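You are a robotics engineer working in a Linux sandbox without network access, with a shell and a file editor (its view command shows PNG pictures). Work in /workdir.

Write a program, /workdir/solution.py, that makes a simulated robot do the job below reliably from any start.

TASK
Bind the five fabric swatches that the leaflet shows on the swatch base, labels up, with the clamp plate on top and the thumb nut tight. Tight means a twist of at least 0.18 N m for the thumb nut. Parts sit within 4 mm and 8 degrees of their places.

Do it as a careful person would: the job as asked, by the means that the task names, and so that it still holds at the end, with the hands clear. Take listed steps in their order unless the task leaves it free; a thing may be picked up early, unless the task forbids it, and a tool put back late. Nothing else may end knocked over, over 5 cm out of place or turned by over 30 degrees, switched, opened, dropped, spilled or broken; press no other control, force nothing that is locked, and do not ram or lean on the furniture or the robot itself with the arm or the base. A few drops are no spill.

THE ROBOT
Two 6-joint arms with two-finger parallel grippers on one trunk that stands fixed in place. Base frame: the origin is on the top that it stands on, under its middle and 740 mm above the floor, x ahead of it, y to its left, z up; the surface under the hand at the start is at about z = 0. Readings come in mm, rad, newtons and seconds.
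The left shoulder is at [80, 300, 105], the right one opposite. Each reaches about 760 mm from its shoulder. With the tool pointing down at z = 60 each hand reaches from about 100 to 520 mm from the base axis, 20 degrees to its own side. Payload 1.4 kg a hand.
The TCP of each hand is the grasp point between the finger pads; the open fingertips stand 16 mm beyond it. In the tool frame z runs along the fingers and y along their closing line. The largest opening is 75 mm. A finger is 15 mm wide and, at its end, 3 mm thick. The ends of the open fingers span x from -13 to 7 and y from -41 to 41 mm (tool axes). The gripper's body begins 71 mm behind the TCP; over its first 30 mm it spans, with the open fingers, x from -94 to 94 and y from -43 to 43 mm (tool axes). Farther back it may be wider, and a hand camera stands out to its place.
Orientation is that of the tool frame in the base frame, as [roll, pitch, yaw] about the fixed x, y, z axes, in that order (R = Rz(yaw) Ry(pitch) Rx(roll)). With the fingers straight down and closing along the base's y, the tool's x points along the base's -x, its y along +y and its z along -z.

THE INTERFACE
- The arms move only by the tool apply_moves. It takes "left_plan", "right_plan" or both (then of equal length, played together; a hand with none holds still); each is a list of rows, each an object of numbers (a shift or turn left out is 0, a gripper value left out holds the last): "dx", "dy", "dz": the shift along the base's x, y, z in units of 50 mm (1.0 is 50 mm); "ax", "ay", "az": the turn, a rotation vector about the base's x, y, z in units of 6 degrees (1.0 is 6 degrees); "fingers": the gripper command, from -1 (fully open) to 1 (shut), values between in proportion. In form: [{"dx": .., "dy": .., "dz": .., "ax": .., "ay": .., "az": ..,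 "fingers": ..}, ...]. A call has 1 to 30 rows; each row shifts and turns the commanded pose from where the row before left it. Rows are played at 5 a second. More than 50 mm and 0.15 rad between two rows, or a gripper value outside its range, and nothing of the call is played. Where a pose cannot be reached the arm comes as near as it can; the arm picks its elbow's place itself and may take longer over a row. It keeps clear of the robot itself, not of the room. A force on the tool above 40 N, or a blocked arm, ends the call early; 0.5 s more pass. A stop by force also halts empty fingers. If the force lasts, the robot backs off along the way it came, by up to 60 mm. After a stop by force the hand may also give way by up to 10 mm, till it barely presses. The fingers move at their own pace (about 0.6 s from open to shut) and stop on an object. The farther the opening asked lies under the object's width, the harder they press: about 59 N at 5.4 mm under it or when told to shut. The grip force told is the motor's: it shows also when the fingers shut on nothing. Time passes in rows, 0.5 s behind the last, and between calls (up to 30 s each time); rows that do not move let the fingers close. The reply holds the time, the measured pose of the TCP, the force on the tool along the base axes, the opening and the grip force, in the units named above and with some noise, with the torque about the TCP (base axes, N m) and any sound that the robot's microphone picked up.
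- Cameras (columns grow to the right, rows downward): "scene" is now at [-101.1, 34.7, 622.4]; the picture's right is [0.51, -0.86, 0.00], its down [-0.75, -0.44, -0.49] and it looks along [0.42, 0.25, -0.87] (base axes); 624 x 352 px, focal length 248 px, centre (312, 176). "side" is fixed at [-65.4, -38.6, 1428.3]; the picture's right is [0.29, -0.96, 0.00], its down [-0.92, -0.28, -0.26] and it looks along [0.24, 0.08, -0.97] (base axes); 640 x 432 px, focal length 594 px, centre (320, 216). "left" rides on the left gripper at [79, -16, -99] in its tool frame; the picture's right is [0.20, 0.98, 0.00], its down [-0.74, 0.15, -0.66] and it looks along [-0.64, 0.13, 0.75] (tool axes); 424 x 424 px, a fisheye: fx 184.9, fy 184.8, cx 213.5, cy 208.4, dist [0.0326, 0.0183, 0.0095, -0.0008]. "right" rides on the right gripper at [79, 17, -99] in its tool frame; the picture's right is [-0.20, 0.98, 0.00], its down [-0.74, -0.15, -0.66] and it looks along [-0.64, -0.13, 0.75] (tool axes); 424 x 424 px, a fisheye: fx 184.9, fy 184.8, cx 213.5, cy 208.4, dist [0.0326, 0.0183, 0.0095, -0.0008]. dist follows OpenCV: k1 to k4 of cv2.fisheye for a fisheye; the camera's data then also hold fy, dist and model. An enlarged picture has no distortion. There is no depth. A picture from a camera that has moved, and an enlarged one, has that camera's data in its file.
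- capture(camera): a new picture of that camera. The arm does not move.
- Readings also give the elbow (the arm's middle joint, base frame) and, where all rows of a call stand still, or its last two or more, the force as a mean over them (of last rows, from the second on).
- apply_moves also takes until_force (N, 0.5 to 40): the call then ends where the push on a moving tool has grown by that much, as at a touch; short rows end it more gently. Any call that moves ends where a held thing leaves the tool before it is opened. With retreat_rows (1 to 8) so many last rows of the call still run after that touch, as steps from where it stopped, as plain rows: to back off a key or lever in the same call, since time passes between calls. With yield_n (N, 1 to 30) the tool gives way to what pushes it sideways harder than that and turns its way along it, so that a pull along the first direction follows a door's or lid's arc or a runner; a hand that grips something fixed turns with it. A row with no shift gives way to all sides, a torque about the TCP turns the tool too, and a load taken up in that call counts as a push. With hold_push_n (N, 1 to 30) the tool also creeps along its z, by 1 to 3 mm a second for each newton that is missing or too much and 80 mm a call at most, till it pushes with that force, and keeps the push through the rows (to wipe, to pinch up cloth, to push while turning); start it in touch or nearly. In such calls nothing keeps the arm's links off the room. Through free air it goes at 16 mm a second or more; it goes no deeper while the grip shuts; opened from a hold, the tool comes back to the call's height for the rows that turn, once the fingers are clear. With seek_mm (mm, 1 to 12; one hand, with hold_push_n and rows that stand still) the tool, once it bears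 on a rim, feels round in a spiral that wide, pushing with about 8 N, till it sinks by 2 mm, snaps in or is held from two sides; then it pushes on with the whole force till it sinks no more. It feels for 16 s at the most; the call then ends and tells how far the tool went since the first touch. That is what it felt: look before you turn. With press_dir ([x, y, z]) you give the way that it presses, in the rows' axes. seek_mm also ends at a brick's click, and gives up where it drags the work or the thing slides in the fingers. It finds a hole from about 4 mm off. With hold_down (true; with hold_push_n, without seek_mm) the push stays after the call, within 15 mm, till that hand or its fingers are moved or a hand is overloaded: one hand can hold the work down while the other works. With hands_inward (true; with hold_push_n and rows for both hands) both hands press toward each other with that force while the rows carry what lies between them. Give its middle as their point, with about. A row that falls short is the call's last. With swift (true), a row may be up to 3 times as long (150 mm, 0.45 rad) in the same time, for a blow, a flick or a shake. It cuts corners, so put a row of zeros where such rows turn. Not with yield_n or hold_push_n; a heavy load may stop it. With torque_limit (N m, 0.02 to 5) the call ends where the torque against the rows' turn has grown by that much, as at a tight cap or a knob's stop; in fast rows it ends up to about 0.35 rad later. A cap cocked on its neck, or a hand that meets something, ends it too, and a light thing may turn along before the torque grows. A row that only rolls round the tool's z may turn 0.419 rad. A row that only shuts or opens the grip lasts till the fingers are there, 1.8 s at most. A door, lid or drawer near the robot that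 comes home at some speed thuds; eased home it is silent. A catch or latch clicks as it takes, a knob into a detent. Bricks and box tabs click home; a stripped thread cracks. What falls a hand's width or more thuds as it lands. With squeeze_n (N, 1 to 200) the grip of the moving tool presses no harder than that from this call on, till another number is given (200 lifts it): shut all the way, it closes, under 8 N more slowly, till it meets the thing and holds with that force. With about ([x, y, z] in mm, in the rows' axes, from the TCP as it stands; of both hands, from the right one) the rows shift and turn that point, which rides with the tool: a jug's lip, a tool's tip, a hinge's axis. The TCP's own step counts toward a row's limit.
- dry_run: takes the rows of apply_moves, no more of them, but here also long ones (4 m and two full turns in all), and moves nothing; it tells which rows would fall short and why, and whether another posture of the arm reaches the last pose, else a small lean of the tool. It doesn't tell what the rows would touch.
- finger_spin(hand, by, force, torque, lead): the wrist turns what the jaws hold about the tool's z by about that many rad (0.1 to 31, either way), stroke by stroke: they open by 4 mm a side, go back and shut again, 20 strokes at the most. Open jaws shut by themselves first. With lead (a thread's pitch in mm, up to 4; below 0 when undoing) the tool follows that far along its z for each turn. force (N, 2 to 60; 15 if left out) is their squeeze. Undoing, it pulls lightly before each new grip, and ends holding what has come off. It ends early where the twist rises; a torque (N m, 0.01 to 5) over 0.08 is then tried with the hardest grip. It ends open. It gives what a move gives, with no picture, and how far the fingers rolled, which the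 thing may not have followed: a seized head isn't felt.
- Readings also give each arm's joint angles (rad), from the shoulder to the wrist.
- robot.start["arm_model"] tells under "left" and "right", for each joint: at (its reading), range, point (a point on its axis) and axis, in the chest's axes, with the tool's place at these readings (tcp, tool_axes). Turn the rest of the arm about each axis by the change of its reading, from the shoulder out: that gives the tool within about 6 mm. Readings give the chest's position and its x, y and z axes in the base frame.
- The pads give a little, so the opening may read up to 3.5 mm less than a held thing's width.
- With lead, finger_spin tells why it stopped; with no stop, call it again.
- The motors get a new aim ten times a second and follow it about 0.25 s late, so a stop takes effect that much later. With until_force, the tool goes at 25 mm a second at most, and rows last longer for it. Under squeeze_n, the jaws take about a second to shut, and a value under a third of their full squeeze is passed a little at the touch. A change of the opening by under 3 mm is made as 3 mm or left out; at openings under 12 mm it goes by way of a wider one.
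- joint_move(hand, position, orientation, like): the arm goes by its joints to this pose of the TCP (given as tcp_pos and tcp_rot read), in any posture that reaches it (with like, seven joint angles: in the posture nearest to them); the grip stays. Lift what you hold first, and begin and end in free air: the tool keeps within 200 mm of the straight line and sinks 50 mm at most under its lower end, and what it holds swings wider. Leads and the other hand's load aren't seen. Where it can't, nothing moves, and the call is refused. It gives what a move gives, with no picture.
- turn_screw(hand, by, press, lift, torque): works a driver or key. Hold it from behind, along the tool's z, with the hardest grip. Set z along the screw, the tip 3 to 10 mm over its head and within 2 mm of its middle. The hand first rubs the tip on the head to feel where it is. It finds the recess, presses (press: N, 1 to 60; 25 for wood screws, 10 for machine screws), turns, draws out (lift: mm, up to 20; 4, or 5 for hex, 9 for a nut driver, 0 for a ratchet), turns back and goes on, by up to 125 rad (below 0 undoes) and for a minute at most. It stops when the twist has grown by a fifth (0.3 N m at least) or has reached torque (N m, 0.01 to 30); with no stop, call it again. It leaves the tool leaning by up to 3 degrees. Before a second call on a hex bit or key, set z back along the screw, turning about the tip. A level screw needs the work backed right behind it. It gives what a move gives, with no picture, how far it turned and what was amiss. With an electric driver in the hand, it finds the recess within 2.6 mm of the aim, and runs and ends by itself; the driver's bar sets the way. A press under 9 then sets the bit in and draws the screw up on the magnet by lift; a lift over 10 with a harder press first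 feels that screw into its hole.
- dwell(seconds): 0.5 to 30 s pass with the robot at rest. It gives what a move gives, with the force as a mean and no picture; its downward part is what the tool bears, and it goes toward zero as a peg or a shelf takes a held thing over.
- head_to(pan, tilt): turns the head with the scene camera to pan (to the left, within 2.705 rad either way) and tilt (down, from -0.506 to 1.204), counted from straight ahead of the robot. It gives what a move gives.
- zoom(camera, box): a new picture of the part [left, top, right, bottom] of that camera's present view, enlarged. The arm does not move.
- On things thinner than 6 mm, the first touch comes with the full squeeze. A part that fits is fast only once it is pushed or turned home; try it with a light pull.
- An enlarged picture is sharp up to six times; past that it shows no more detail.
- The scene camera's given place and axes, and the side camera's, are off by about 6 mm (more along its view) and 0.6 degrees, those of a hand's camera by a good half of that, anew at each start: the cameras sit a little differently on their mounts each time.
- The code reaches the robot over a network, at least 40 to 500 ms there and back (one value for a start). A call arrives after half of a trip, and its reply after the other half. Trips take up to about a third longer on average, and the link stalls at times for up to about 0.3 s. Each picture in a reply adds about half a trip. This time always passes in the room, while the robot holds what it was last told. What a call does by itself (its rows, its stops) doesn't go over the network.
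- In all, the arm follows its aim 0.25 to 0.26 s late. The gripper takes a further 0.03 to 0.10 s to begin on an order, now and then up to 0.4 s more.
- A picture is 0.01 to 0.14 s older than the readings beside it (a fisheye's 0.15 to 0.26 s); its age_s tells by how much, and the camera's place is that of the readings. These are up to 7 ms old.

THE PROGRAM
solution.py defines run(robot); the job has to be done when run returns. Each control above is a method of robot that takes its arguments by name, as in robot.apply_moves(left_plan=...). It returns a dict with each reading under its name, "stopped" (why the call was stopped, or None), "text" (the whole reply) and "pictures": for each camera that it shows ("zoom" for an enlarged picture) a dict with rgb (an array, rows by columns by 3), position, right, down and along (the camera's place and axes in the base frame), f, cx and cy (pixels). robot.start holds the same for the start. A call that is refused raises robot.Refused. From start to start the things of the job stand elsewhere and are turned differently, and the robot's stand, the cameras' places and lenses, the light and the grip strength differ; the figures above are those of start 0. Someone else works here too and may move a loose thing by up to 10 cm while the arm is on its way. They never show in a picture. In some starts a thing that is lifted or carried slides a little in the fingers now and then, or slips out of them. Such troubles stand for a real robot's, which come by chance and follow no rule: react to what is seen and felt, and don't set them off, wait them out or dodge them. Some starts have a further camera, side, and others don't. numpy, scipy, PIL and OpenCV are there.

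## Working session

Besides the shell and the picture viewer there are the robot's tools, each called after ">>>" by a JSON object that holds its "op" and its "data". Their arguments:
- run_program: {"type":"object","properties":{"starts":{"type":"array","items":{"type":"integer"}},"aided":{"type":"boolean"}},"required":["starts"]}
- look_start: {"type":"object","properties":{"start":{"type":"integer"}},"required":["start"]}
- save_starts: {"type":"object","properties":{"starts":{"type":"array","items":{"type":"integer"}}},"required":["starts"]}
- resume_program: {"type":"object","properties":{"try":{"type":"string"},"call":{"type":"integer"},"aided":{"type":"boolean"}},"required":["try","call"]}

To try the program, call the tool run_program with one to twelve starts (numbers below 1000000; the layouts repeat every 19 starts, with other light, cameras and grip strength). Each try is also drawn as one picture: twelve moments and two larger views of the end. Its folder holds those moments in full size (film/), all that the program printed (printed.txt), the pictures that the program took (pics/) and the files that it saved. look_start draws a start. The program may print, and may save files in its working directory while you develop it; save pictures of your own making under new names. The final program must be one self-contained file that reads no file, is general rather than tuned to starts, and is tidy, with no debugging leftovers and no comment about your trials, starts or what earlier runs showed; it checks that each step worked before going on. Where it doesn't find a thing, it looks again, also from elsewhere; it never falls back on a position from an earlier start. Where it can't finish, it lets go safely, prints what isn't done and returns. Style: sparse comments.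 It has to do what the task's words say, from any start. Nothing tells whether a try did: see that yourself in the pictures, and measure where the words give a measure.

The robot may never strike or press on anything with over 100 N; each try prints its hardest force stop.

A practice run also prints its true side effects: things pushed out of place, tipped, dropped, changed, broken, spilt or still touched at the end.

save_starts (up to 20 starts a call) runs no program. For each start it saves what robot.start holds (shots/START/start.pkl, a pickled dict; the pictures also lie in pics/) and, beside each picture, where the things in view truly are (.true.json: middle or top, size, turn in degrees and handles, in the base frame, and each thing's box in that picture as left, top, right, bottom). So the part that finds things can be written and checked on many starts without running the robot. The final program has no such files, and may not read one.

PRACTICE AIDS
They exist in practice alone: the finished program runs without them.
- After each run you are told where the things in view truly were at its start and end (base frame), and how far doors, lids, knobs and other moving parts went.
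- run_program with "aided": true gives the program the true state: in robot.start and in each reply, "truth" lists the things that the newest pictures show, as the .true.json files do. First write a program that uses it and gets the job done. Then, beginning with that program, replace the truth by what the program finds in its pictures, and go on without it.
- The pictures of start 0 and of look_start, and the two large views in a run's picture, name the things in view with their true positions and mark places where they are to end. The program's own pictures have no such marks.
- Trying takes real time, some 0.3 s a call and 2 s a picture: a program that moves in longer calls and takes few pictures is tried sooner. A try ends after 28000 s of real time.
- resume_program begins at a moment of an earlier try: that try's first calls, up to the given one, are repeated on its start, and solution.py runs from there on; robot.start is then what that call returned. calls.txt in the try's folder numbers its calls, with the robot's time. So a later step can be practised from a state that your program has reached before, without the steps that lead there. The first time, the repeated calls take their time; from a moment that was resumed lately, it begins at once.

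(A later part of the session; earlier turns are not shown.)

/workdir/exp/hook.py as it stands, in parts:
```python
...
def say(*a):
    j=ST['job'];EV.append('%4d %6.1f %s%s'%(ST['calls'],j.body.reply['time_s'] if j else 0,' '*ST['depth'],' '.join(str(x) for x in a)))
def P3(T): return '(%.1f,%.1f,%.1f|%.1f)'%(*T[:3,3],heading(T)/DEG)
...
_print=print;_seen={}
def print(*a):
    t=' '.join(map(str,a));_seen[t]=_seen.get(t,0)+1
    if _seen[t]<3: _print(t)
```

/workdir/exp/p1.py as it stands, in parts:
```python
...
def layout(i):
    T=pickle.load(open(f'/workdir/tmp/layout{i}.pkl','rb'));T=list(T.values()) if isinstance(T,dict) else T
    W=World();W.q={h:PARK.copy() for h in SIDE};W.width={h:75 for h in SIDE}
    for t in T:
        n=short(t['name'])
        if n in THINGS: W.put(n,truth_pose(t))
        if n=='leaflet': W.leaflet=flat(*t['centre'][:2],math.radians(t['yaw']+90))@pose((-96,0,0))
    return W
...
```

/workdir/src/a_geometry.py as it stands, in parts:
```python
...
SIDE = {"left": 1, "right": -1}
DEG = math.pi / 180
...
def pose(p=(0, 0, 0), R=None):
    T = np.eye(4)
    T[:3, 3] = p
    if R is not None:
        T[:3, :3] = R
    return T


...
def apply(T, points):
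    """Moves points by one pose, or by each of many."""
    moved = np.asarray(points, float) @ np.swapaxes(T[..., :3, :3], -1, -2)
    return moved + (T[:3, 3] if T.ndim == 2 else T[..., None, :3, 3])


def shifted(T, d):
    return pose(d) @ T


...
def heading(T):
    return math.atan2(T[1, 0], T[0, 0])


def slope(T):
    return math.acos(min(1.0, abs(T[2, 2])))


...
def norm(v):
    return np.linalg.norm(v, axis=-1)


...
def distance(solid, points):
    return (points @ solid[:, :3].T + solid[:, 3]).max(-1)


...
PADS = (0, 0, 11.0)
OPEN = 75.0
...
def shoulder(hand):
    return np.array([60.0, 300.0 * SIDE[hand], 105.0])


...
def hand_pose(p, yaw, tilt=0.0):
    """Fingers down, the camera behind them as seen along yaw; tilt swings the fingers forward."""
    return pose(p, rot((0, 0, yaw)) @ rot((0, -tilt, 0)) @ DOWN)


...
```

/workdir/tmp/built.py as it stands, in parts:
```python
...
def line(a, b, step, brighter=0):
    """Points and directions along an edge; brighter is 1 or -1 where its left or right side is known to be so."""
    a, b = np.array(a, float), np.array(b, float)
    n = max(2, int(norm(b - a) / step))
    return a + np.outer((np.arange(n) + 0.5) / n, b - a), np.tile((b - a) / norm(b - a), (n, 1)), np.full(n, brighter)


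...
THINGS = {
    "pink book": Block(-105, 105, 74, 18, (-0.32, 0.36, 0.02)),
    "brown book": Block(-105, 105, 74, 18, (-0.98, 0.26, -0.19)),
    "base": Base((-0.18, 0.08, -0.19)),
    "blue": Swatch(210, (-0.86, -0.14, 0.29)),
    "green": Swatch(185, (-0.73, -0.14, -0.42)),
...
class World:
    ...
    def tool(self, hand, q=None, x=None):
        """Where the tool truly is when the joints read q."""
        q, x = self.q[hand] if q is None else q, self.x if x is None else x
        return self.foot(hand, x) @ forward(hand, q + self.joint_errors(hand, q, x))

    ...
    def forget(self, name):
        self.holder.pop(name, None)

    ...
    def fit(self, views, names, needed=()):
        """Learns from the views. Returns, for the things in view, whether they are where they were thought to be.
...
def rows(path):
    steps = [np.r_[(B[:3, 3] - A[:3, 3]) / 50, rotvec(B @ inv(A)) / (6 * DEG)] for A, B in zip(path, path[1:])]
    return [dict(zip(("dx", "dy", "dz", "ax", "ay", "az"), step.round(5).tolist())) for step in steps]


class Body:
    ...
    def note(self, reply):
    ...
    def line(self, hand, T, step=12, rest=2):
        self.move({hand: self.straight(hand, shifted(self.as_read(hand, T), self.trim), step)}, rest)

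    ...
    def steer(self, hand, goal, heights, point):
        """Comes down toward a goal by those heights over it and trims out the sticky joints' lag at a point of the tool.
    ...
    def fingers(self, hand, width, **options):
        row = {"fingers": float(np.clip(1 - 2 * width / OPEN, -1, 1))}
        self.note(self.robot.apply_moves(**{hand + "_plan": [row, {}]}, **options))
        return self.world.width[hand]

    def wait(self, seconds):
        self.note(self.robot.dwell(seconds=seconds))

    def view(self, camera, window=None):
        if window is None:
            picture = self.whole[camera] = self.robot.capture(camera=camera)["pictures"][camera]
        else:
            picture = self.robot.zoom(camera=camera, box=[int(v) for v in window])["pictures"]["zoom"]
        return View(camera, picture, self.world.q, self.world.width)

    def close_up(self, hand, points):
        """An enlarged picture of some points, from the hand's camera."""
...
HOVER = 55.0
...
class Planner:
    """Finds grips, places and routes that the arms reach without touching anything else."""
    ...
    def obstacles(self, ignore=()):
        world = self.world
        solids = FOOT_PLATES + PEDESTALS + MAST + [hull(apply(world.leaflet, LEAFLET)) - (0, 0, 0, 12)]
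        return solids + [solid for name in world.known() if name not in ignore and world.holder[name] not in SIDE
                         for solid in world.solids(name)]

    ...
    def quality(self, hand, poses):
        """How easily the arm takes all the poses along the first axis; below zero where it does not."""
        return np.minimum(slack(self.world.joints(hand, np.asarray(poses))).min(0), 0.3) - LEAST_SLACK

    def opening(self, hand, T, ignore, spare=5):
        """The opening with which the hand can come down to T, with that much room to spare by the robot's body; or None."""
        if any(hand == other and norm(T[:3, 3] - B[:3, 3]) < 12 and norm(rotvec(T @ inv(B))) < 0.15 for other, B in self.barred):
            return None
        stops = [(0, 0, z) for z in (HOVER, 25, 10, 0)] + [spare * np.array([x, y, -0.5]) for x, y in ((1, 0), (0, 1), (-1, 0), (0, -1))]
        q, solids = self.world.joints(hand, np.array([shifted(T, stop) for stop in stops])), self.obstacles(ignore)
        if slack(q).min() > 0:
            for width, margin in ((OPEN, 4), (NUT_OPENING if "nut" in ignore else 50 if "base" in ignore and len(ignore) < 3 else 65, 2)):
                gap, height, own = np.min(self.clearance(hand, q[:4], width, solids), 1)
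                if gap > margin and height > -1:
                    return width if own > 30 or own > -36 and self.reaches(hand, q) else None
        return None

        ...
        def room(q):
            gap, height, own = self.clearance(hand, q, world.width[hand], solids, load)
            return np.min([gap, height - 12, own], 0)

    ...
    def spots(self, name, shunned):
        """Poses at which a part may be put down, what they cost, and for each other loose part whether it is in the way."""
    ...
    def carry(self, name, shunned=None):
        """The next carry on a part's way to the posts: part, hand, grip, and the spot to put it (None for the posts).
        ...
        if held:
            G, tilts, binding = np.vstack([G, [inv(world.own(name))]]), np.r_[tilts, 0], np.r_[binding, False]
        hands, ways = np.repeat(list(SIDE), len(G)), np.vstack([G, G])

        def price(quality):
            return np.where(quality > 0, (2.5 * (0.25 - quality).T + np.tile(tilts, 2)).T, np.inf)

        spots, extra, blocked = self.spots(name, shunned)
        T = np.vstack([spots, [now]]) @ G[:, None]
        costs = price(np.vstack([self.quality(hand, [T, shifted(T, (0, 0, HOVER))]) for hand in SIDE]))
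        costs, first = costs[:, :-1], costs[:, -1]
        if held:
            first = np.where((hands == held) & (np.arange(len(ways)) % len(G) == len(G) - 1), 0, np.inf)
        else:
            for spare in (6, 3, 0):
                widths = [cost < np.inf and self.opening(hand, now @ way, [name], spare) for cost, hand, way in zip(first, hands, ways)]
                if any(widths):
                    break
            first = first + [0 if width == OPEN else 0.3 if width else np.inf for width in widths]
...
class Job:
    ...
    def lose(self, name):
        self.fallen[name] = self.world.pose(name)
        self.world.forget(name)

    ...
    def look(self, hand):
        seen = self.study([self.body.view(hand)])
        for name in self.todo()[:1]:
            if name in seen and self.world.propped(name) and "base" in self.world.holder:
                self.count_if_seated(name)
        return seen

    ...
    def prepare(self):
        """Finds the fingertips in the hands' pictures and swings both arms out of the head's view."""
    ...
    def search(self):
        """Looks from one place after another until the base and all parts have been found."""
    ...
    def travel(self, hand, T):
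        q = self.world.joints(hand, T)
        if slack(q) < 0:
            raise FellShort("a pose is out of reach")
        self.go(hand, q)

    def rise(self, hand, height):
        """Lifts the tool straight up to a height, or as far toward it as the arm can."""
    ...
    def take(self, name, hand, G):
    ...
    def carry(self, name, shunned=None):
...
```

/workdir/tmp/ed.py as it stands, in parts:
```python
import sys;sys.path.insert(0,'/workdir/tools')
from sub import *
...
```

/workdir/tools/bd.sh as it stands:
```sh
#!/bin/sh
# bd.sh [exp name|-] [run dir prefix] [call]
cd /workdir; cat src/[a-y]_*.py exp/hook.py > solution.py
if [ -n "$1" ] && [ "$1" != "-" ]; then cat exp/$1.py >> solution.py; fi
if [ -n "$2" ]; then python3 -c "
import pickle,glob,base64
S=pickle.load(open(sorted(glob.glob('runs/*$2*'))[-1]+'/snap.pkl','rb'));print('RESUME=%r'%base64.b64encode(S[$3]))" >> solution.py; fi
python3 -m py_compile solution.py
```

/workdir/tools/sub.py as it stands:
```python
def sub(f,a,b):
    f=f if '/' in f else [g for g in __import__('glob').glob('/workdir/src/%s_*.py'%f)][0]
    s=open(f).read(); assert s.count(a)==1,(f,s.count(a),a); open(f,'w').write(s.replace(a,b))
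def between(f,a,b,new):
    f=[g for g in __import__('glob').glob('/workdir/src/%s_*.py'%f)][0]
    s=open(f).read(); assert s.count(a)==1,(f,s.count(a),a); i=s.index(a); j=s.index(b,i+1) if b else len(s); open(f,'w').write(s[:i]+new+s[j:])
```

View /workdir/tmp/a.png

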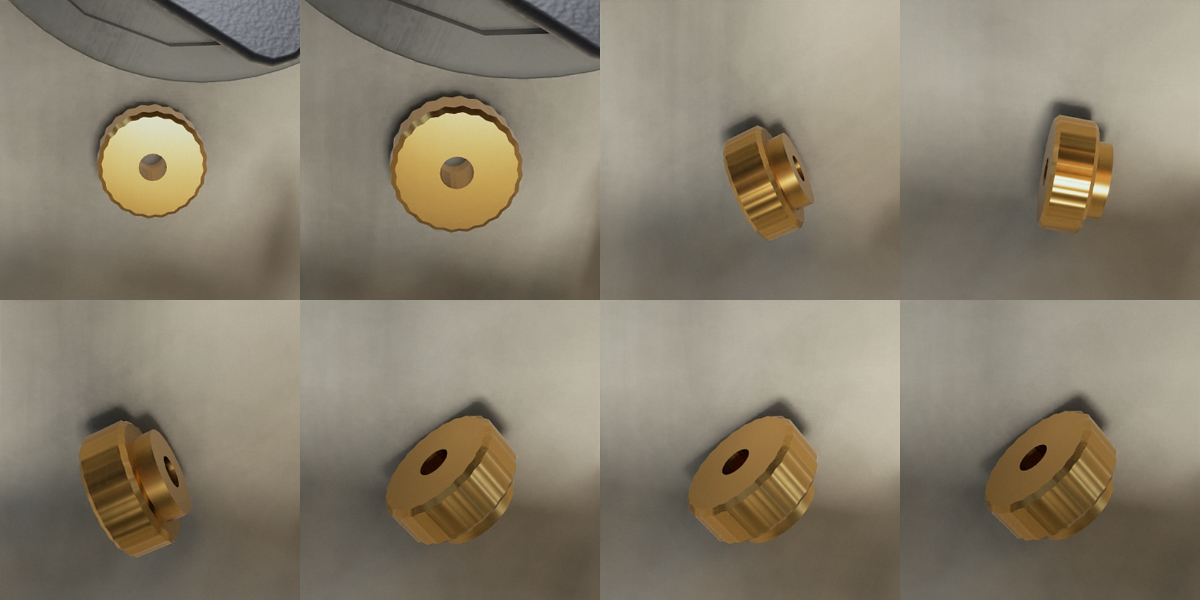

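```bash
cd /workdir; cp -r src tmp/src_ctx6; cat > exp/drag1.py <<'E'

def EXPERIMENT(j):
    W,B=j.world,j.body;h='left';n='brown'
    T=W.pose(n);top=apply(T,THINGS[n].middle+(0,0,5));say('top',top,P3(W.pose('base')))
    B.fingers(h,0)
    G=hand_pose(top+(0,0,18),heading(T)+math.pi)
    j.travel(h,shifted(G,(0,0,60)));j.look(h)
    e=B.steer(h,G,(40,25,15,8,4,0),PADS);say('err',e,B.reply[h+'_contact_force'])
    B.line(h,shifted(G,(0,0,-4)),2);say(P3(W.tool(h)),B.reply[h+'_contact_force'])
    d=T[:3,1]*(1,1,0);d*=np.sign(-d[1])/norm(d)
    for k in range(1,6):
        B.line(h,shifted(G,d*10*k+(0,0,-4-min(k*4,top[2]-10))),3);say(P3(W.tool(h)),B.reply[h+'_contact_force'])
    j.rise(h,100);B.fingers(h,OPEN);j.lose(n);j.search();say(P3(W.pose(n)),slope(W.pose(n))/DEG)
    print('\n'.join(EV))
E
tools/bd.sh drag1 037_start65 387
```

```text
(no output)
```

>>> {"op": "resume_program", "data": {"try": "037_start65", "call": 387}}

```text
start 65: the program ran to its end; ended at 353 s after 19 calls; force stops 0; side effects: none; picture: runs/038_start65/film.png
truly, at the start (base frame, mm): swatch base middle [359.0, 145.0, 44.0], turned -80.0 degrees; blue swatch middle [332.0, -166.0, 5.0], turned -94.0 degrees; green swatch middle [292.0, 272.0, 5.0], turned 94.0 degrees; orange swatch middle [255.0, 356.0, 5.0], turned -91.0 degrees; brown swatch middle [315.0, 6.0, 5.0], turned -91.0 degrees; cream swatch middle [413.0, 371.0, 5.0], turned 84.0 degrees; clamp plate middle [278.0, -265.0, 5.0], turned 138.0 degrees; thumb nut middle [108.0, -155.0, 7.0], turned -58.0 degrees; pink catalogue middle [354.0, -405.0, 9.0], turned -93.0 degrees; leaflet middle [616.0, 153.0, 133.0], turned -88.0 degrees; purple swatch middle [304.0, -70.0, 5.0], turned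 90.0 degrees; grey swatch middle [304.0, 550.0, 5.0], turned 90.0 degrees; brown catalogue middle [364.0, 705.0, 9.0], turned -86.0 degrees
truly, at the end (base frame, mm): swatch base middle [318.0, 142.0, 44.0], turned -79.0 degrees; blue swatch middle [325.0, 144.0, 23.0], turned -79.0 degrees; green swatch middle [337.0, 147.0, 33.0], turned -79.0 degrees; orange swatch middle [350.0, 149.0, 43.0], turned -79.0 degrees; brown swatch middle [343.0, 85.0, 17.0], turned -80.0 degrees; cream swatch middle [413.0, 371.0, 5.0], turned 84.0 degrees; clamp plate middle [278.0, -265.0, 5.0], turned 138.0 degrees; thumb nut middle [108.0, -155.0, 7.0], turned -58.0 degrees; purple swatch middle [304.0, -70.0, 5.0], turned 90.0 degrees; leaflet middle [616.0, 153.0, 133.0], turned -88.0 degrees; pink catalogue middle [354.0, -405.0, 9.0], turned -93.0 degrees
 387  326.1 top [346.99  85.82  26.04] (411.6,163.4,0.0|-168.5)
 388  327.6 fingers 0 -> 0.0 40.3
 390  329.5 study left bas blu gre pur bro cre | lost brown book propped brown (393.1,98.9,14.6|-169.6) slope 28
 396  336.9 err [-0.51 -0.16  0.  ] [-0.2, -0.1, 2.4]
 397  338.5 (348.5,85.2,39.5|-170.1) [-1.8, 1.6, 1.4]
 398  340.3 (349.1,76.4,34.9|-170.2) [-5.9, 5.0, -0.2]
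 399  342.1 (350.4,66.7,31.7|-170.2) [-5.3, 5.4, -1.2]
 400  343.8 (351.8,56.5,27.4|-170.2) [-3.2, 4.2, 0.6]
 401  345.6 (353.9,47.5,23.1|-170.2) [-6.2, 5.4, 0.1]
 402  347.4 (357.5,35.1,23.1|-170.2) [-6.3, 5.1, -0.3]
 404  351.3 lose brown
 404  351.3 search
 406  352.9  study left bas blu pur bro | lost brown book propped brown (392.8,98.3,12.9|-169.3) slope 24
 406  352.9 (392.8,98.3,12.9|-169.3) 23.621802677485512
END 3 calls 406 pecks 0 0 real 14
```

```bash
cd /workdir; cat > exp/drag1.py <<'E'

def EXPERIMENT(j):
    W,B=j.world,j.body;h='left';n='brown'
    T=W.pose(n);top=apply(T,THINGS[n].middle+(0,0,5));say('top',top,P3(W.pose('base')))
    B.fingers(h,0)
    G=hand_pose(top+(0,0,17),heading(T)+math.pi)
    j.travel(h,shifted(G,(0,0,60)));j.look(h)
    e=B.steer(h,G,(40,25,15,8,4),PADS);say('err',e,B.reply[h+'_contact_force'])
    d=T[:3,1]*(1,1,0);d*=np.sign(-d[1])/norm(d)
    for s in [0]*5+list(range(4,50,4)):
        z=max(W.tool(h)[2,3]-6,21)
        B.line(h,shifted(G,d*s+(0,0,z-G[2,3])),3,1);say(s,'%.1f'%z,P3(W.tool(h)),B.reply[h+'_contact_force'])
    j.rise(h,100);B.fingers(h,OPEN);j.lose(n);j.search();say(P3(W.pose(n)),slope(W.pose(n))/DEG)
    print('\n'.join(EV))
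E
tools/bd.sh drag1 037_start65 387
```

```text
(no output)
```

>>> {"op": "resume_program", "data": {"try": "037_start65", "call": 387}}

```text
start 65: the program ran to its end; ended at 361 s after 29 calls; force stops 0; side effects: none; picture: runs/039_start65/film.png
truly, at the start (base frame, mm): swatch base middle [359.0, 145.0, 44.0], turned -80.0 degrees; blue swatch middle [332.0, -166.0, 5.0], turned -94.0 degrees; green swatch middle [292.0, 272.0, 5.0], turned 94.0 degrees; orange swatch middle [255.0, 356.0, 5.0], turned -91.0 degrees; brown swatch middle [315.0, 6.0, 5.0], turned -91.0 degrees; cream swatch middle [413.0, 371.0, 5.0], turned 84.0 degrees; clamp plate middle [278.0, -265.0, 5.0], turned 138.0 degrees; thumb nut middle [108.0, -155.0, 7.0], turned -58.0 degrees; pink catalogue middle [354.0, -405.0, 9.0], turned -93.0 degrees; leaflet middle [616.0, 153.0, 133.0], turned -88.0 degrees; purple swatch middle [304.0, -70.0, 5.0], turned 90.0 degrees; grey swatch middle [304.0, 550.0, 5.0], turned 90.0 degrees; brown catalogue middle [364.0, 705.0, 9.0], turned -86.0 degrees
truly, at the end (base frame, mm): swatch base middle [318.0, 142.0, 44.0], turned -79.0 degrees; blue swatch middle [325.0, 143.0, 23.0], turned -79.0 degrees; green swatch middle [337.0, 147.0, 33.0], turned -79.0 degrees; orange swatch middle [350.0, 149.0, 43.0], turned -79.0 degrees; brown swatch middle [341.0, 76.0, 15.0], turned -79.0 degrees; cream swatch middle [413.0, 371.0, 5.0], turned 84.0 degrees; clamp plate middle [278.0, -265.0, 5.0], turned 138.0 degrees; thumb nut middle [108.0, -155.0, 7.0], turned -58.0 degrees; purple swatch middle [304.0, -70.0, 5.0], turned 90.0 degrees; leaflet middle [616.0, 153.0, 133.0], turned -88.0 degrees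; pink catalogue middle [354.0, -405.0, 9.0], turned -93.0 degrees
 387  326.1 top [346.99  85.82  26.04] (411.6,163.4,0.0|-168.5)
 388  327.6 fingers 0 -> 0.0 40.6
 390  329.5 study left bas blu gre pur bro cre | lost brown book propped brown (393.0,98.8,14.6|-169.6) slope 28
 395  336.1 err [-0.18 -0.69 -0.15] [-0.4, 1.9, 2.9]
 396  337.2 0 41.2 (347.7,86.1,41.7|-170.1) [0.8, 1.0, 3.2]
 397  338.4 0 35.7 (347.3,86.3,38.2|-170.1) [4.9, -1.8, 11.1]
 398  339.6 0 32.2 (347.2,86.2,37.4|-170.1) [4.5, -2.4, 16.3]
 399  340.6 0 31.4 (346.9,86.0,37.3|-170.0) [4.8, -0.2, 15.8]
 400  341.5 0 31.3 (346.8,85.8,37.0|-170.0) [5.1, -1.3, 17.7]
 401  342.7 4 31.0 (346.9,84.4,37.2|-170.2) [-0.2, 5.7, 14.6]
 402  343.9 8 31.2 (346.7,82.1,36.5|-170.5) [-2.4, 5.1, 12.0]
 403  345.0 12 30.5 (346.3,81.1,36.4|-171.0) [-1.0, 7.2, 12.6]
 404  346.2 16 30.4 (345.9,80.2,36.0|-171.1) [-0.8, 7.7, 14.2]
 405  347.4 20 30.0 (345.6,78.9,36.2|-171.4) [-1.3, 8.4, 12.8]
 406  348.5 24 30.2 (345.5,76.2,35.2|-171.6) [-0.9, 8.7, 11.6]
 407  349.7 28 29.2 (345.1,72.9,34.1|-171.6) [-1.8, 8.4, 12.8]
 408  350.9 32 28.1 (345.2,69.3,32.8|-171.3) [-2.1, 8.9, 10.2]
 409  352.0 36 26.8 (345.3,66.6,31.9|-171.5) [-3.1, 8.1, 11.4]
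 410  353.2 40 25.9 (345.2,63.1,30.7|-171.5) [-3.4, 7.6, 10.4]
 411  354.4 44 24.7 (345.4,58.6,29.5|-171.3) [-2.4, 7.7, 9.0]
 412  355.5 48 23.5 (345.7,54.8,28.1|-171.3) [-3.8, 8.9, 9.2]
 414  359.6 lose brown
 414  359.6 search
 416  360.8  study left bas blu pur bro | lost brown book propped brown (391.1,89.5,10.9|-167.9) slope 20
 416  360.8 (391.1,89.5,10.9|-167.9) 20.2409170159951
END 3 calls 416 pecks 0 0 real 27
```

```bash
cd /workdir; cat > exp/drop1.py <<'E'

def EXPERIMENT(j):
    W,B=j.world,j.body;rng=np.random.default_rng(int(B.reply['left_tcp_pos'][0]*100));D=[]
    j.prepare();j.search()
    n,h,G,spot=j.planner.carry('nut',[]);j.take(n,h,G)
    P,c,_=j.planner.spots('nut',[]);P=P[(abs(norm(P[:,:2,3]-shoulder(h)[:2])-290)<70)&(P[:,0,3]>100)]
    pts=P[:,:3,3]+(0,0,3);room=np.min([distance(s,pts) for s in j.planner.obstacles()],0);p=P[room.argmax(),:3,3];say('place',p,room.max())
    d=p-shoulder(h);az=math.atan2(d[1],d[0])
    def truth():
        for t in B.last.get('truth',[]):
            if 'nut' in t['name']: return t
    cap=B.robot.capture
    try:
      for k in range(9):
        tilt=0 if k<3 else rng.uniform(-10,45);z=rng.uniform(50,115)
        a=rng.uniform(0,6.3);u=np.array([math.cos(a),math.sin(a),0])
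        T=hand_pose(p+(0,0,z)-u*40,az+rng.uniform(-.5,.5),tilt*DEG);j.travel(h,T)
        R=rows([B.aim[h]]+[shifted(B.aim[h],u*25*i) for i in (1,2,3,3,3)]);R[0]['fingers']=-1
        B.note(B.robot.apply_moves(**{h+'_plan':R}));B.aim[h]=B.read[h] if B.reply['stopped'] else shifted(B.aim[h],u*75);W.forget('nut');B.fingers(h,OPEN);B.wait(1)
        j.travel(h,hand_pose(p+(0,0,150),az))
        r=cap(camera=h);t=[t for t in r['truth'] if 'nut' in t['name']]
        if not t: say('gone');break
        t=t[0];c=np.array(t['centre']);say('drop',k,'tilt %.0f z %.0f'%(tilt,z),c,t['yaw'],'moved %.0f'%norm((c-p)[:2]))
        for i in range(2):
            if i: j.travel(h,hand_pose(c*(1,1,0)+(0,0,75),az+rng.uniform(-1,1)))
            v=B.view(h);W.fit([v],THINGS);zv=B.close_up(h,c[None])
            D.append((t,[{k:x for k,x in w.__dict__.items() if k not in('smooth','tensor')} for w in (v,zv)],zlib.compress(pickle.dumps(W.__dict__))))
        g=hand_pose((c[0],c[1],18),az+rng.uniform(-.5,.5));B.line(h,shifted(g,(0,0,25)));B.steer(h,g,(18,10,4,0),PADS);w=B.fingers(h,0,squeeze_n=200);j.rise(h,70)
        if w<8: say('missed');break
    except Failed as e: say(e)
    pickle.dump(D,open('drops.pkl','wb'));_print('\n'.join(e for e in EV if 'drop' in e or 'gone' in e or 'miss' in e or 'FAIL' in e))
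E
tools/bd.sh drop1
```

```text
(no output)
```

>>> {"op": "run_program", "data": {"starts": [0,1,2,4,5,7,8,10], "aided": true}}

```text
start 0: the program ran to its end; ended at 71 s after 141 calls; force stops 0; side effects: none; picture: runs/040_start0/film.png
truly, at the start (base frame, mm): swatch base middle [400.0, 224.0, 44.0], turned -89.0 degrees; blue swatch middle [400.0, -116.0, 5.0], turned -95.0 degrees; green swatch middle [366.0, 333.0, 5.0], turned 92.0 degrees; orange swatch middle [348.0, 511.0, 5.0], turned -89.0 degrees; brown swatch middle [304.0, 94.0, 5.0], turned 64.0 degrees; cream swatch middle [372.0, 436.0, 5.0], turned 86.0 degrees; clamp plate middle [200.0, -188.0, 5.0], turned -13.0 degrees; thumb nut middle [90.0, 135.0, 7.0], turned 74.0 degrees; pink catalogue middle [404.0, -355.0, 9.0], turned -93.0 degrees; leaflet middle [650.0, 277.0, 133.0], turned -90.0 degrees; purple swatch middle [354.0, -20.0, 5.0], turned 90.0 degrees; grey swatch middle [354.0, 600.0, 5.0], turned 90.0 degrees
truly, at the end (base frame, mm): swatch base middle [400.0, 224.0, 44.0], turned -89.0 degrees; blue swatch middle [400.0, -116.0, 5.0], turned -95.0 degrees; green swatch middle [366.0, 333.0, 5.0], turned 92.0 degrees; orange swatch middle [348.0, 511.0, 5.0], turned -89.0 degrees; brown swatch middle [304.0, 94.0, 5.0], turned 64.0 degrees; cream swatch middle [372.0, 436.0, 5.0], turned 86.0 degrees; clamp plate middle [200.0, -188.0, 5.0], turned -13.0 degrees; thumb nut middle [148.0, 5.0, 7.0], turned 147.0 degrees; purple swatch middle [354.0, -20.0, 5.0], turned 90.0 degrees; pink catalogue middle [404.0, -355.0, 9.0], turned -93.0 degrees

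END 0 calls 141 pecks 0 0 real 207

start 1: the program ran to its end; ended at 234 s after 199 calls; force stops 0; side effects: sw nut is still touched; picture: runs/040_start1/film.png
truly, at the start (base frame, mm): swatch base middle [392.0, 166.0, 44.0], turned -98.0 degrees; blue swatch middle [330.0, -156.0, 5.0], turned -91.0 degrees; green swatch middle [345.0, 281.0, 5.0], turned 85.0 degrees; orange swatch middle [322.0, 467.0, 5.0], turned -84.0 degrees; brown swatch middle [311.0, 39.0, 5.0], turned 75.0 degrees; cream swatch middle [334.0, 368.0, 5.0], turned -94.0 degrees; clamp plate middle [363.0, -270.0, 5.0], turned 83.0 degrees; thumb nut middle [217.0, -285.0, 7.0], turned -3.0 degrees; pink catalogue middle [404.0, -405.0, 9.0], turned -93.0 degrees; purple swatch middle [354.0, -70.0, 5.0], turned 90.0 degrees; grey swatch middle [354.0, 550.0, 5.0], turned 90.0 degrees; leaflet middle [665.0, 166.0, 133.0], turned -91.0 degrees; brown catalogue middle [414.0, 705.0, 9.0], turned -86.0 degrees
truly, at the end (base frame, mm): swatch base middle [392.0, 166.0, 44.0], turned -98.0 degrees; blue swatch middle [330.0, -156.0, 5.0], turned -91.0 degrees; green swatch middle [345.0, 281.0, 5.0], turned 85.0 degrees; orange swatch middle [322.0, 467.0, 5.0], turned -84.0 degrees; brown swatch middle [311.0, 39.0, 5.0], turned 75.0 degrees; cream swatch middle [334.0, 368.0, 5.0], turned -94.0 degrees; clamp plate middle [363.0, -270.0, 5.0], turned 83.0 degrees; thumb nut middle [111.0, -119.0, 92.0], turned 86.0 degrees; purple swatch middle [354.0, -70.0, 5.0], turned 90.0 degrees; grey swatch middle [354.0, 550.0, 5.0], turned 90.0 degrees; brown catalogue middle [414.0, 705.0, 9.0], turned -86.0 degrees; pink catalogue middle [404.0, -405.0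, 9.0], turned -93.0 degrees
 114   95.4 drop 0 tilt 0 z 67 [ 181. -112.   13.] 61.0 moved 55
 132  125.7 drop 1 tilt 0 z 86 [168. -63.  13.] 51.0 moved 41
 150  153.9 drop 2 tilt 0 z 54 [  99. -100.   13.] 60.0 moved 37
 168  183.7 drop 3 tilt 40 z 77 [ 126. -127.   13.] 50.0 moved 42
 186  211.2 drop 4 tilt 1 z 64 [ 112. -105.    7.] 68.0 moved 29
 199  233.5  FAIL the arm falls short
END 0 calls 199 pecks 0 0 real 327

start 2: the program did not end by itself; ended at 40 s after 18 calls; force stops 0; side effects: none; picture: runs/040_start2/film.png
truly, at the start (base frame, mm): swatch base middle [360.0, 34.0, 44.0], turned -93.0 degrees; blue swatch middle [389.0, -299.0, 5.0], turned -93.0 degrees; green swatch middle [275.0, 149.0, 5.0], turned -91.0 degrees; orange swatch middle [405.0, 357.0, 5.0], turned -95.0 degrees; brown swatch middle [363.0, -74.0, 5.0], turned -83.0 degrees; cream swatch middle [279.0, 253.0, 5.0], turned -86.0 degrees; clamp plate middle [104.0, -116.0, 5.0], turned 144.0 degrees; purple swatch middle [354.0, -170.0, 5.0], turned 90.0 degrees; grey swatch middle [354.0, 450.0, 5.0], turned 90.0 degrees; pink catalogue middle [404.0, -505.0, 9.0], turned -93.0 degrees; brown catalogue middle [414.0, 605.0, 9.0], turned -86.0 degrees; leaflet middle [634.0, -22.0, 133.0], turned -81.0 degrees
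truly, at the end (base frame, mm): swatch base middle [360.0, 34.0, 44.0], turned -93.0 degrees; blue swatch middle [389.0, -299.0, 5.0], turned -93.0 degrees; green swatch middle [275.0, 149.0, 5.0], turned -91.0 degrees; orange swatch middle [405.0, 357.0, 5.0], turned -95.0 degrees; brown swatch middle [363.0, -74.0, 5.0], turned -83.0 degrees; cream swatch middle [279.0, 253.0, 5.0], turned -86.0 degrees; clamp plate middle [104.0, -116.0, 5.0], turned 144.0 degrees; thumb nut middle [166.0, -332.0, 7.0], turned -179.0 degrees; purple swatch middle [354.0, -170.0, 5.0], turned 90.0 degrees; pink catalogue middle [404.0, -505.0, 9.0], turned -93.0 degrees; grey swatch middle [354.0, 450.0, 5.0], turned 90.0 degrees; brown catalogue middle [414.0, 605.0, 9.0], turned -86.0 degrees; leaflet middle [634.0, -22.0, 133.0], turned -81.0 degrees

start 4: the program ran to its end; ended at 63 s after 48 calls; force stops 0; side effects: none; picture: runs/040_start4/film.png
truly, at the start (base frame, mm): swatch base middle [265.0, 152.0, 44.0], turned -94.0 degrees; blue swatch middle [179.0, -141.0, 5.0], turned 14.0 degrees; green swatch middle [469.0, 316.0, 5.0], turned -170.0 degrees; orange swatch middle [372.0, 509.0, 5.0], turned -80.0 degrees; brown swatch middle [461.0, 126.0, 5.0], turned 168.0 degrees; cream swatch middle [306.0, 394.0, 5.0], turned -121.0 degrees; clamp plate middle [488.0, -99.0, 5.0], turned -15.0 degrees; thumb nut middle [218.0, 53.0, 7.0], turned 169.0 degrees; pink catalogue middle [404.0, -355.0, 9.0], turned -93.0 degrees; leaflet middle [650.0, 160.0, 133.0], turned -93.0 degrees; purple swatch middle [354.0, -20.0, 5.0], turned 90.0 degrees; grey swatch middle [354.0, 600.0, 5.0], turned 90.0 degrees
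truly, at the end (base frame, mm): 
  48   63.3 gone
END 0 calls 48 pecks 0 0 real 172

start 5: the program ran to its end; ended at 52 s after 66 calls; force stops 0; side effects: none; picture: runs/040_start5/film.png
truly, at the start (base frame, mm): swatch base middle [301.0, 189.0, 44.0], turned -89.0 degrees; blue swatch middle [420.0, -140.0, 5.0], turned -78.0 degrees; green swatch middle [364.0, 339.0, 5.0], turned 84.0 degrees; orange swatch middle [392.0, 505.0, 5.0], turned -80.0 degrees; brown swatch middle [103.0, 59.0, 5.0], turned 171.0 degrees; cream swatch middle [354.0, 420.0, 5.0], turned -90.0 degrees; clamp plate middle [241.0, -265.0, 5.0], turned 154.0 degrees; thumb nut middle [198.0, -178.0, 7.0], turned -86.0 degrees; pink catalogue middle [404.0, -355.0, 9.0], turned -93.0 degrees; leaflet middle [620.0, 222.0, 133.0], turned -99.0 degrees; purple swatch middle [354.0, -20.0, 5.0], turned 90.0 degrees; grey swatch middle [354.0, 600.0, 5.0], turned 90.0 degrees
truly, at the end (base frame, mm): swatch base middle [301.0, 189.0, 44.0], turned -89.0 degrees; blue swatch middle [420.0, -140.0, 5.0], turned -78.0 degrees; green swatch middle [364.0, 339.0, 5.0], turned 84.0 degrees; orange swatch middle [392.0, 505.0, 5.0], turned -80.0 degrees; brown swatch middle [103.0, 59.0, 5.0], turned 171.0 degrees; cream swatch middle [354.0, 420.0, 5.0], turned -90.0 degrees; clamp plate middle [241.0, -265.0, 5.0], turned 154.0 degrees; thumb nut middle [256.0, -161.0, 7.0], turned -87.0 degrees; purple swatch middle [354.0, -20.0, 5.0], turned 90.0 degrees; pink catalogue middle [404.0, -355.0, 9.0], turned -93.0 degrees; grey swatch middle [354.0, 600.0, 5.0], turned 90.0 degrees; brown catalogue middle [414.0, 755.0, 9.0], turned -86.0 degrees
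pply(world.pose(name), spots)) or name in self.look(hand))
  File "solution.py", line 1615, in check
    raise Failed(f"the {name} part has been moved")
<run_path>.Failed: the nut part has been moved

END 0 calls 66 pecks 0 0 real 166

start 7: the program did not end by itself; ended at 16 s after 13 calls; force stops 0; side effects: none; picture: runs/040_start7/film.png
truly, at the start (base frame, mm): swatch base middle [368.0, 3.0, 44.0], turned -91.0 degrees; blue swatch middle [481.0, -178.0, 5.0], turned 179.0 degrees; green swatch middle [174.0, 176.0, 5.0], turned -158.0 degrees; orange swatch middle [354.0, 321.0, 5.0], turned -91.0 degrees; brown swatch middle [304.0, -120.0, 5.0], turned -99.0 degrees; cream swatch middle [425.0, 178.0, 5.0], turned -87.0 degrees; clamp plate middle [525.0, -383.0, 5.0], turned 57.0 degrees; thumb nut middle [361.0, -282.0, 7.0], turned -98.0 degrees; purple swatch middle [354.0, -220.0, 5.0], turned 90.0 degrees; grey swatch middle [354.0, 400.0, 5.0], turned 90.0 degrees; brown catalogue middle [414.0, 555.0, 9.0], turned -86.0 degrees; pink catalogue middle [404.0, -555.0, 9.0], turned -93.0 degrees; leaflet middle [649.0, 62.0, 133.0], turned -91.0 degrees
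truly, at the end (base frame, mm): swatch base middle [368.0, 3.0, 44.0], turned -91.0 degrees; blue swatch middle [481.0, -178.0, 5.0], turned 179.0 degrees; green swatch middle [174.0, 176.0, 5.0], turned -158.0 degrees; orange swatch middle [354.0, 321.0, 5.0], turned -91.0 degrees; brown swatch middle [304.0, -120.0, 5.0], turned -99.0 degrees; cream swatch middle [425.0, 178.0, 5.0], turned -87.0 degrees; clamp plate middle [525.0, -383.0, 5.0], turned 57.0 degrees; thumb nut middle [361.0, -282.0, 7.0], turned -98.0 degrees; grey swatch middle [354.0, 400.0, 5.0], turned 90.0 degrees; brown catalogue middle [414.0, 555.0, 9.0], turned -86.0 degrees; pink catalogue middle [404.0, -555.0, 9.0], turned -93.0 degrees; purple swatch middle [354.0, -220.0, 5.0], turned 90.0 degrees

start 8: the program ran to its end; ended at 156 s after 212 calls; force stops 0; side effects: none; picture: runs/040_start8/film.png
truly, at the start (base frame, mm): swatch base middle [359.0, 145.0, 44.0], turned -80.0 degrees; blue swatch middle [332.0, -166.0, 5.0], turned -94.0 degrees; green swatch middle [292.0, 272.0, 5.0], turned 94.0 degrees; orange swatch middle [255.0, 356.0, 5.0], turned -91.0 degrees; brown swatch middle [315.0, 6.0, 5.0], turned -91.0 degrees; cream swatch middle [413.0, 371.0, 5.0], turned 84.0 degrees; clamp plate middle [278.0, -265.0, 5.0], turned 138.0 degrees; thumb nut middle [108.0, -155.0, 7.0], turned -58.0 degrees; pink catalogue middle [354.0, -405.0, 9.0], turned -93.0 degrees; leaflet middle [616.0, 153.0, 133.0], turned -88.0 degrees; purple swatch middle [304.0, -70.0, 5.0], turned 90.0 degrees; grey swatch middle [304.0, 550.0, 5.0], turned 90.0 degrees; brown catalogue middle [364.0, 705.0, 9.0], turned -86.0 degrees
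truly, at the end (base frame, mm): 
 140   72.0 drop 0 tilt 0 z 67 [ 164. -123.    7.] -11.0 moved 57
 158   93.3 drop 1 tilt 0 z 86 [169. -57.   7.] -34.0 moved 45
 176  113.5 drop 2 tilt 0 z 54 [ 96. -95.   7.] -57.0 moved 37
 194  135.4 drop 3 tilt 40 z 77 [165. -74.   7.] -7.0 moved 36
 212  155.4 gone
END 0 calls 212 pecks 0 0 real 239

start 10: the program did not end by itself; ended at 15 s after 13 calls; force stops 0; side effects: none; picture: runs/040_start10/film.png
truly, at the start (base frame, mm): swatch base middle [344.0, 130.0, 44.0], turned -87.0 degrees; blue swatch middle [360.0, -193.0, 5.0], turned -89.0 degrees; green swatch middle [354.0, 230.0, 5.0], turned 90.0 degrees; orange swatch middle [206.0, 337.0, 5.0], turned -108.0 degrees; brown swatch middle [408.0, -30.0, 5.0], turned -86.0 degrees; cream swatch middle [440.0, 332.0, 5.0], turned 70.0 degrees; clamp plate middle [349.0, -308.0, 5.0], turned -144.0 degrees; thumb nut middle [566.0, -271.0, 7.0], turned 126.0 degrees; pink catalogue middle [404.0, -455.0, 9.0], turned -93.0 degrees; purple swatch middle [354.0, -120.0, 5.0], turned 90.0 degrees; grey swatch middle [354.0, 500.0, 5.0], turned 90.0 degrees; leaflet middle [623.0, -7.0, 133.0], turned -86.0 degrees; brown catalogue middle [414.0, 655.0, 9.0], turned -86.0 degrees
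truly, at the end (base frame, mm): swatch base middle [344.0, 130.0, 44.0], turned -87.0 degrees; blue swatch middle [360.0, -193.0, 5.0], turned -89.0 degrees; green swatch middle [354.0, 230.0, 5.0], turned 90.0 degrees; orange swatch middle [206.0, 337.0, 5.0], turned -108.0 degrees; brown swatch middle [408.0, -30.0, 5.0], turned -86.0 degrees; cream swatch middle [440.0, 332.0, 5.0], turned 70.0 degrees; clamp plate middle [349.0, -308.0, 5.0], turned -144.0 degrees; thumb nut middle [566.0, -271.0, 7.0], turned 126.0 degrees; grey swatch middle [354.0, 500.0, 5.0], turned 90.0 degrees; pink catalogue middle [404.0, -455.0, 9.0], turned -93.0 degrees; brown catalogue middle [414.0, 655.0, 9.0], turned -86.0 degrees
```

```bash
cd /workdir; for s in 2 7 10; do echo == $s; ls runs/040_start$s; tail -5 runs/040_start$s/printed.txt; tail -2 runs/040_start$s/calls.txt | cut -c1-200; done; free -m; cat /sys/fs/cgroup/memory.max /sys/fs/cgroup/memory.events 2>/dev/null; tail -8 runs/040_start0/events.txt; cd exp; cat > m1.py <<'E'
from p1 import *
import resource
W=layout(10);P=Planner(W,lambda h,q:True);print(resource.getrusage(0).ru_maxrss/1e3)
for n in ('blue','nut'):
    t=time.time();P.carry(n,[]);print(n,time.time()-t,resource.getrusage(0).ru_maxrss/1e3)
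E
OMP_NUM_THREADS=1 python3 m1.py
```

```text
== 2
calls.txt
film
film.png
pics
printed.txt
solution.py
17 39.4 s apply_moves
18 39.7 s capture
== 7
calls.txt
film
film.png
pics
printed.txt
solution.py
12 14.9 s zoom
13 15.3 s zoom
== 10
calls.txt
film
film.png
pics
printed.txt
solution.py
12 14.7 s zoom
13 15.1 s zoom
               total        used        free      shared  buff/cache   available
Mem:            3984         321        3635          13         248        3663
Swap:              0           0           0
 124   41.7   route left 3 [[100.0, 522.0, 161.0], [167.0, 151.0, 81.0], [92.0, 140.0, 73.0]]
 127   50.8   study left pur bro nut | lost brown book grey
 128   50.8   dry +
 130   53.3   inspect ['nut'] True
 135   58.9  round [ 0.12 -0.1   0.02] F [0.3, -0.1, 3.0] trim [-1.38 -1.71 -1.67]
 136   60.4  fingers 0 -> 24.4 58.9
 137   62.7 place [165.56 -26.35   0.  ] 107.16093951944042
 141   70.8 a pose is out of reach
176.672
blue 0.6954753398895264 269.66
nut 3.281700611114502 1192.064
```

```bash
cd /workdir; dmesg 2>/dev/null | tail -3; python3 - <<'E'
import sys;sys.path.insert(0,'/workdir/tools')
from sub import *
sub('f','''        T = np.vstack([spots, [now]]) @ G[:, None]
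        costs = price(np.vstack([self.quality(hand, [T, shifted(T, (0, 0, HOVER))]) for hand in SIDE]))
''','''        places = np.vstack([spots, [now]])
        costs = price(np.array([self.ease(hand, places @ way) for hand, way in zip(hands, ways)]))
''')
sub('f','''    def opening(self''','''    def ease(self, hand, T):
        """How easily the arm comes down to one pose or to each of many."""
        return self.quality(hand, [T, shifted(T, (0, 0, HOVER))])

    def opening(self''')
import cv2,numpy as np
ims=[cv2.imread(sorted(__import__('glob').glob(f'runs/040_start{s}/film/*.png'))[-1]) for s in (4,8)]
print([i.shape for i in ims])
cv2.imwrite('tmp/a.png',np.hstack(ims))
E
cd exp; OMP_NUM_THREADS=1 python3 m1.py; tail -4 ../runs/040_start4/events.txt; tail -4 ../runs/040_start8/events.txt
```

```text
[(400, 640, 3), (400, 640, 3)]
176.94
blue 0.6571030616760254 176.94
nut 2.1178410053253174 176.94
  40   50.0  round [ 0.12 -0.27 -0.5 ] F [1.1, 0.5, 0.9] trim [ 0.51 -1.44 -1.81]
  41   51.5  fingers 0 -> 24.9 57.3
  42   53.7 place [283.62 284.61   0.  ] 85.01576843767117
  48   63.3 gone
 187  123.5 fingers 0 -> 24.8 54.8
 194  135.4 drop 3 tilt 40 z 77 [165. -74.   7.] -7.0 moved 36
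 205  145.5 fingers 0 -> 24.2 53.8
 212  155.4 gone
```

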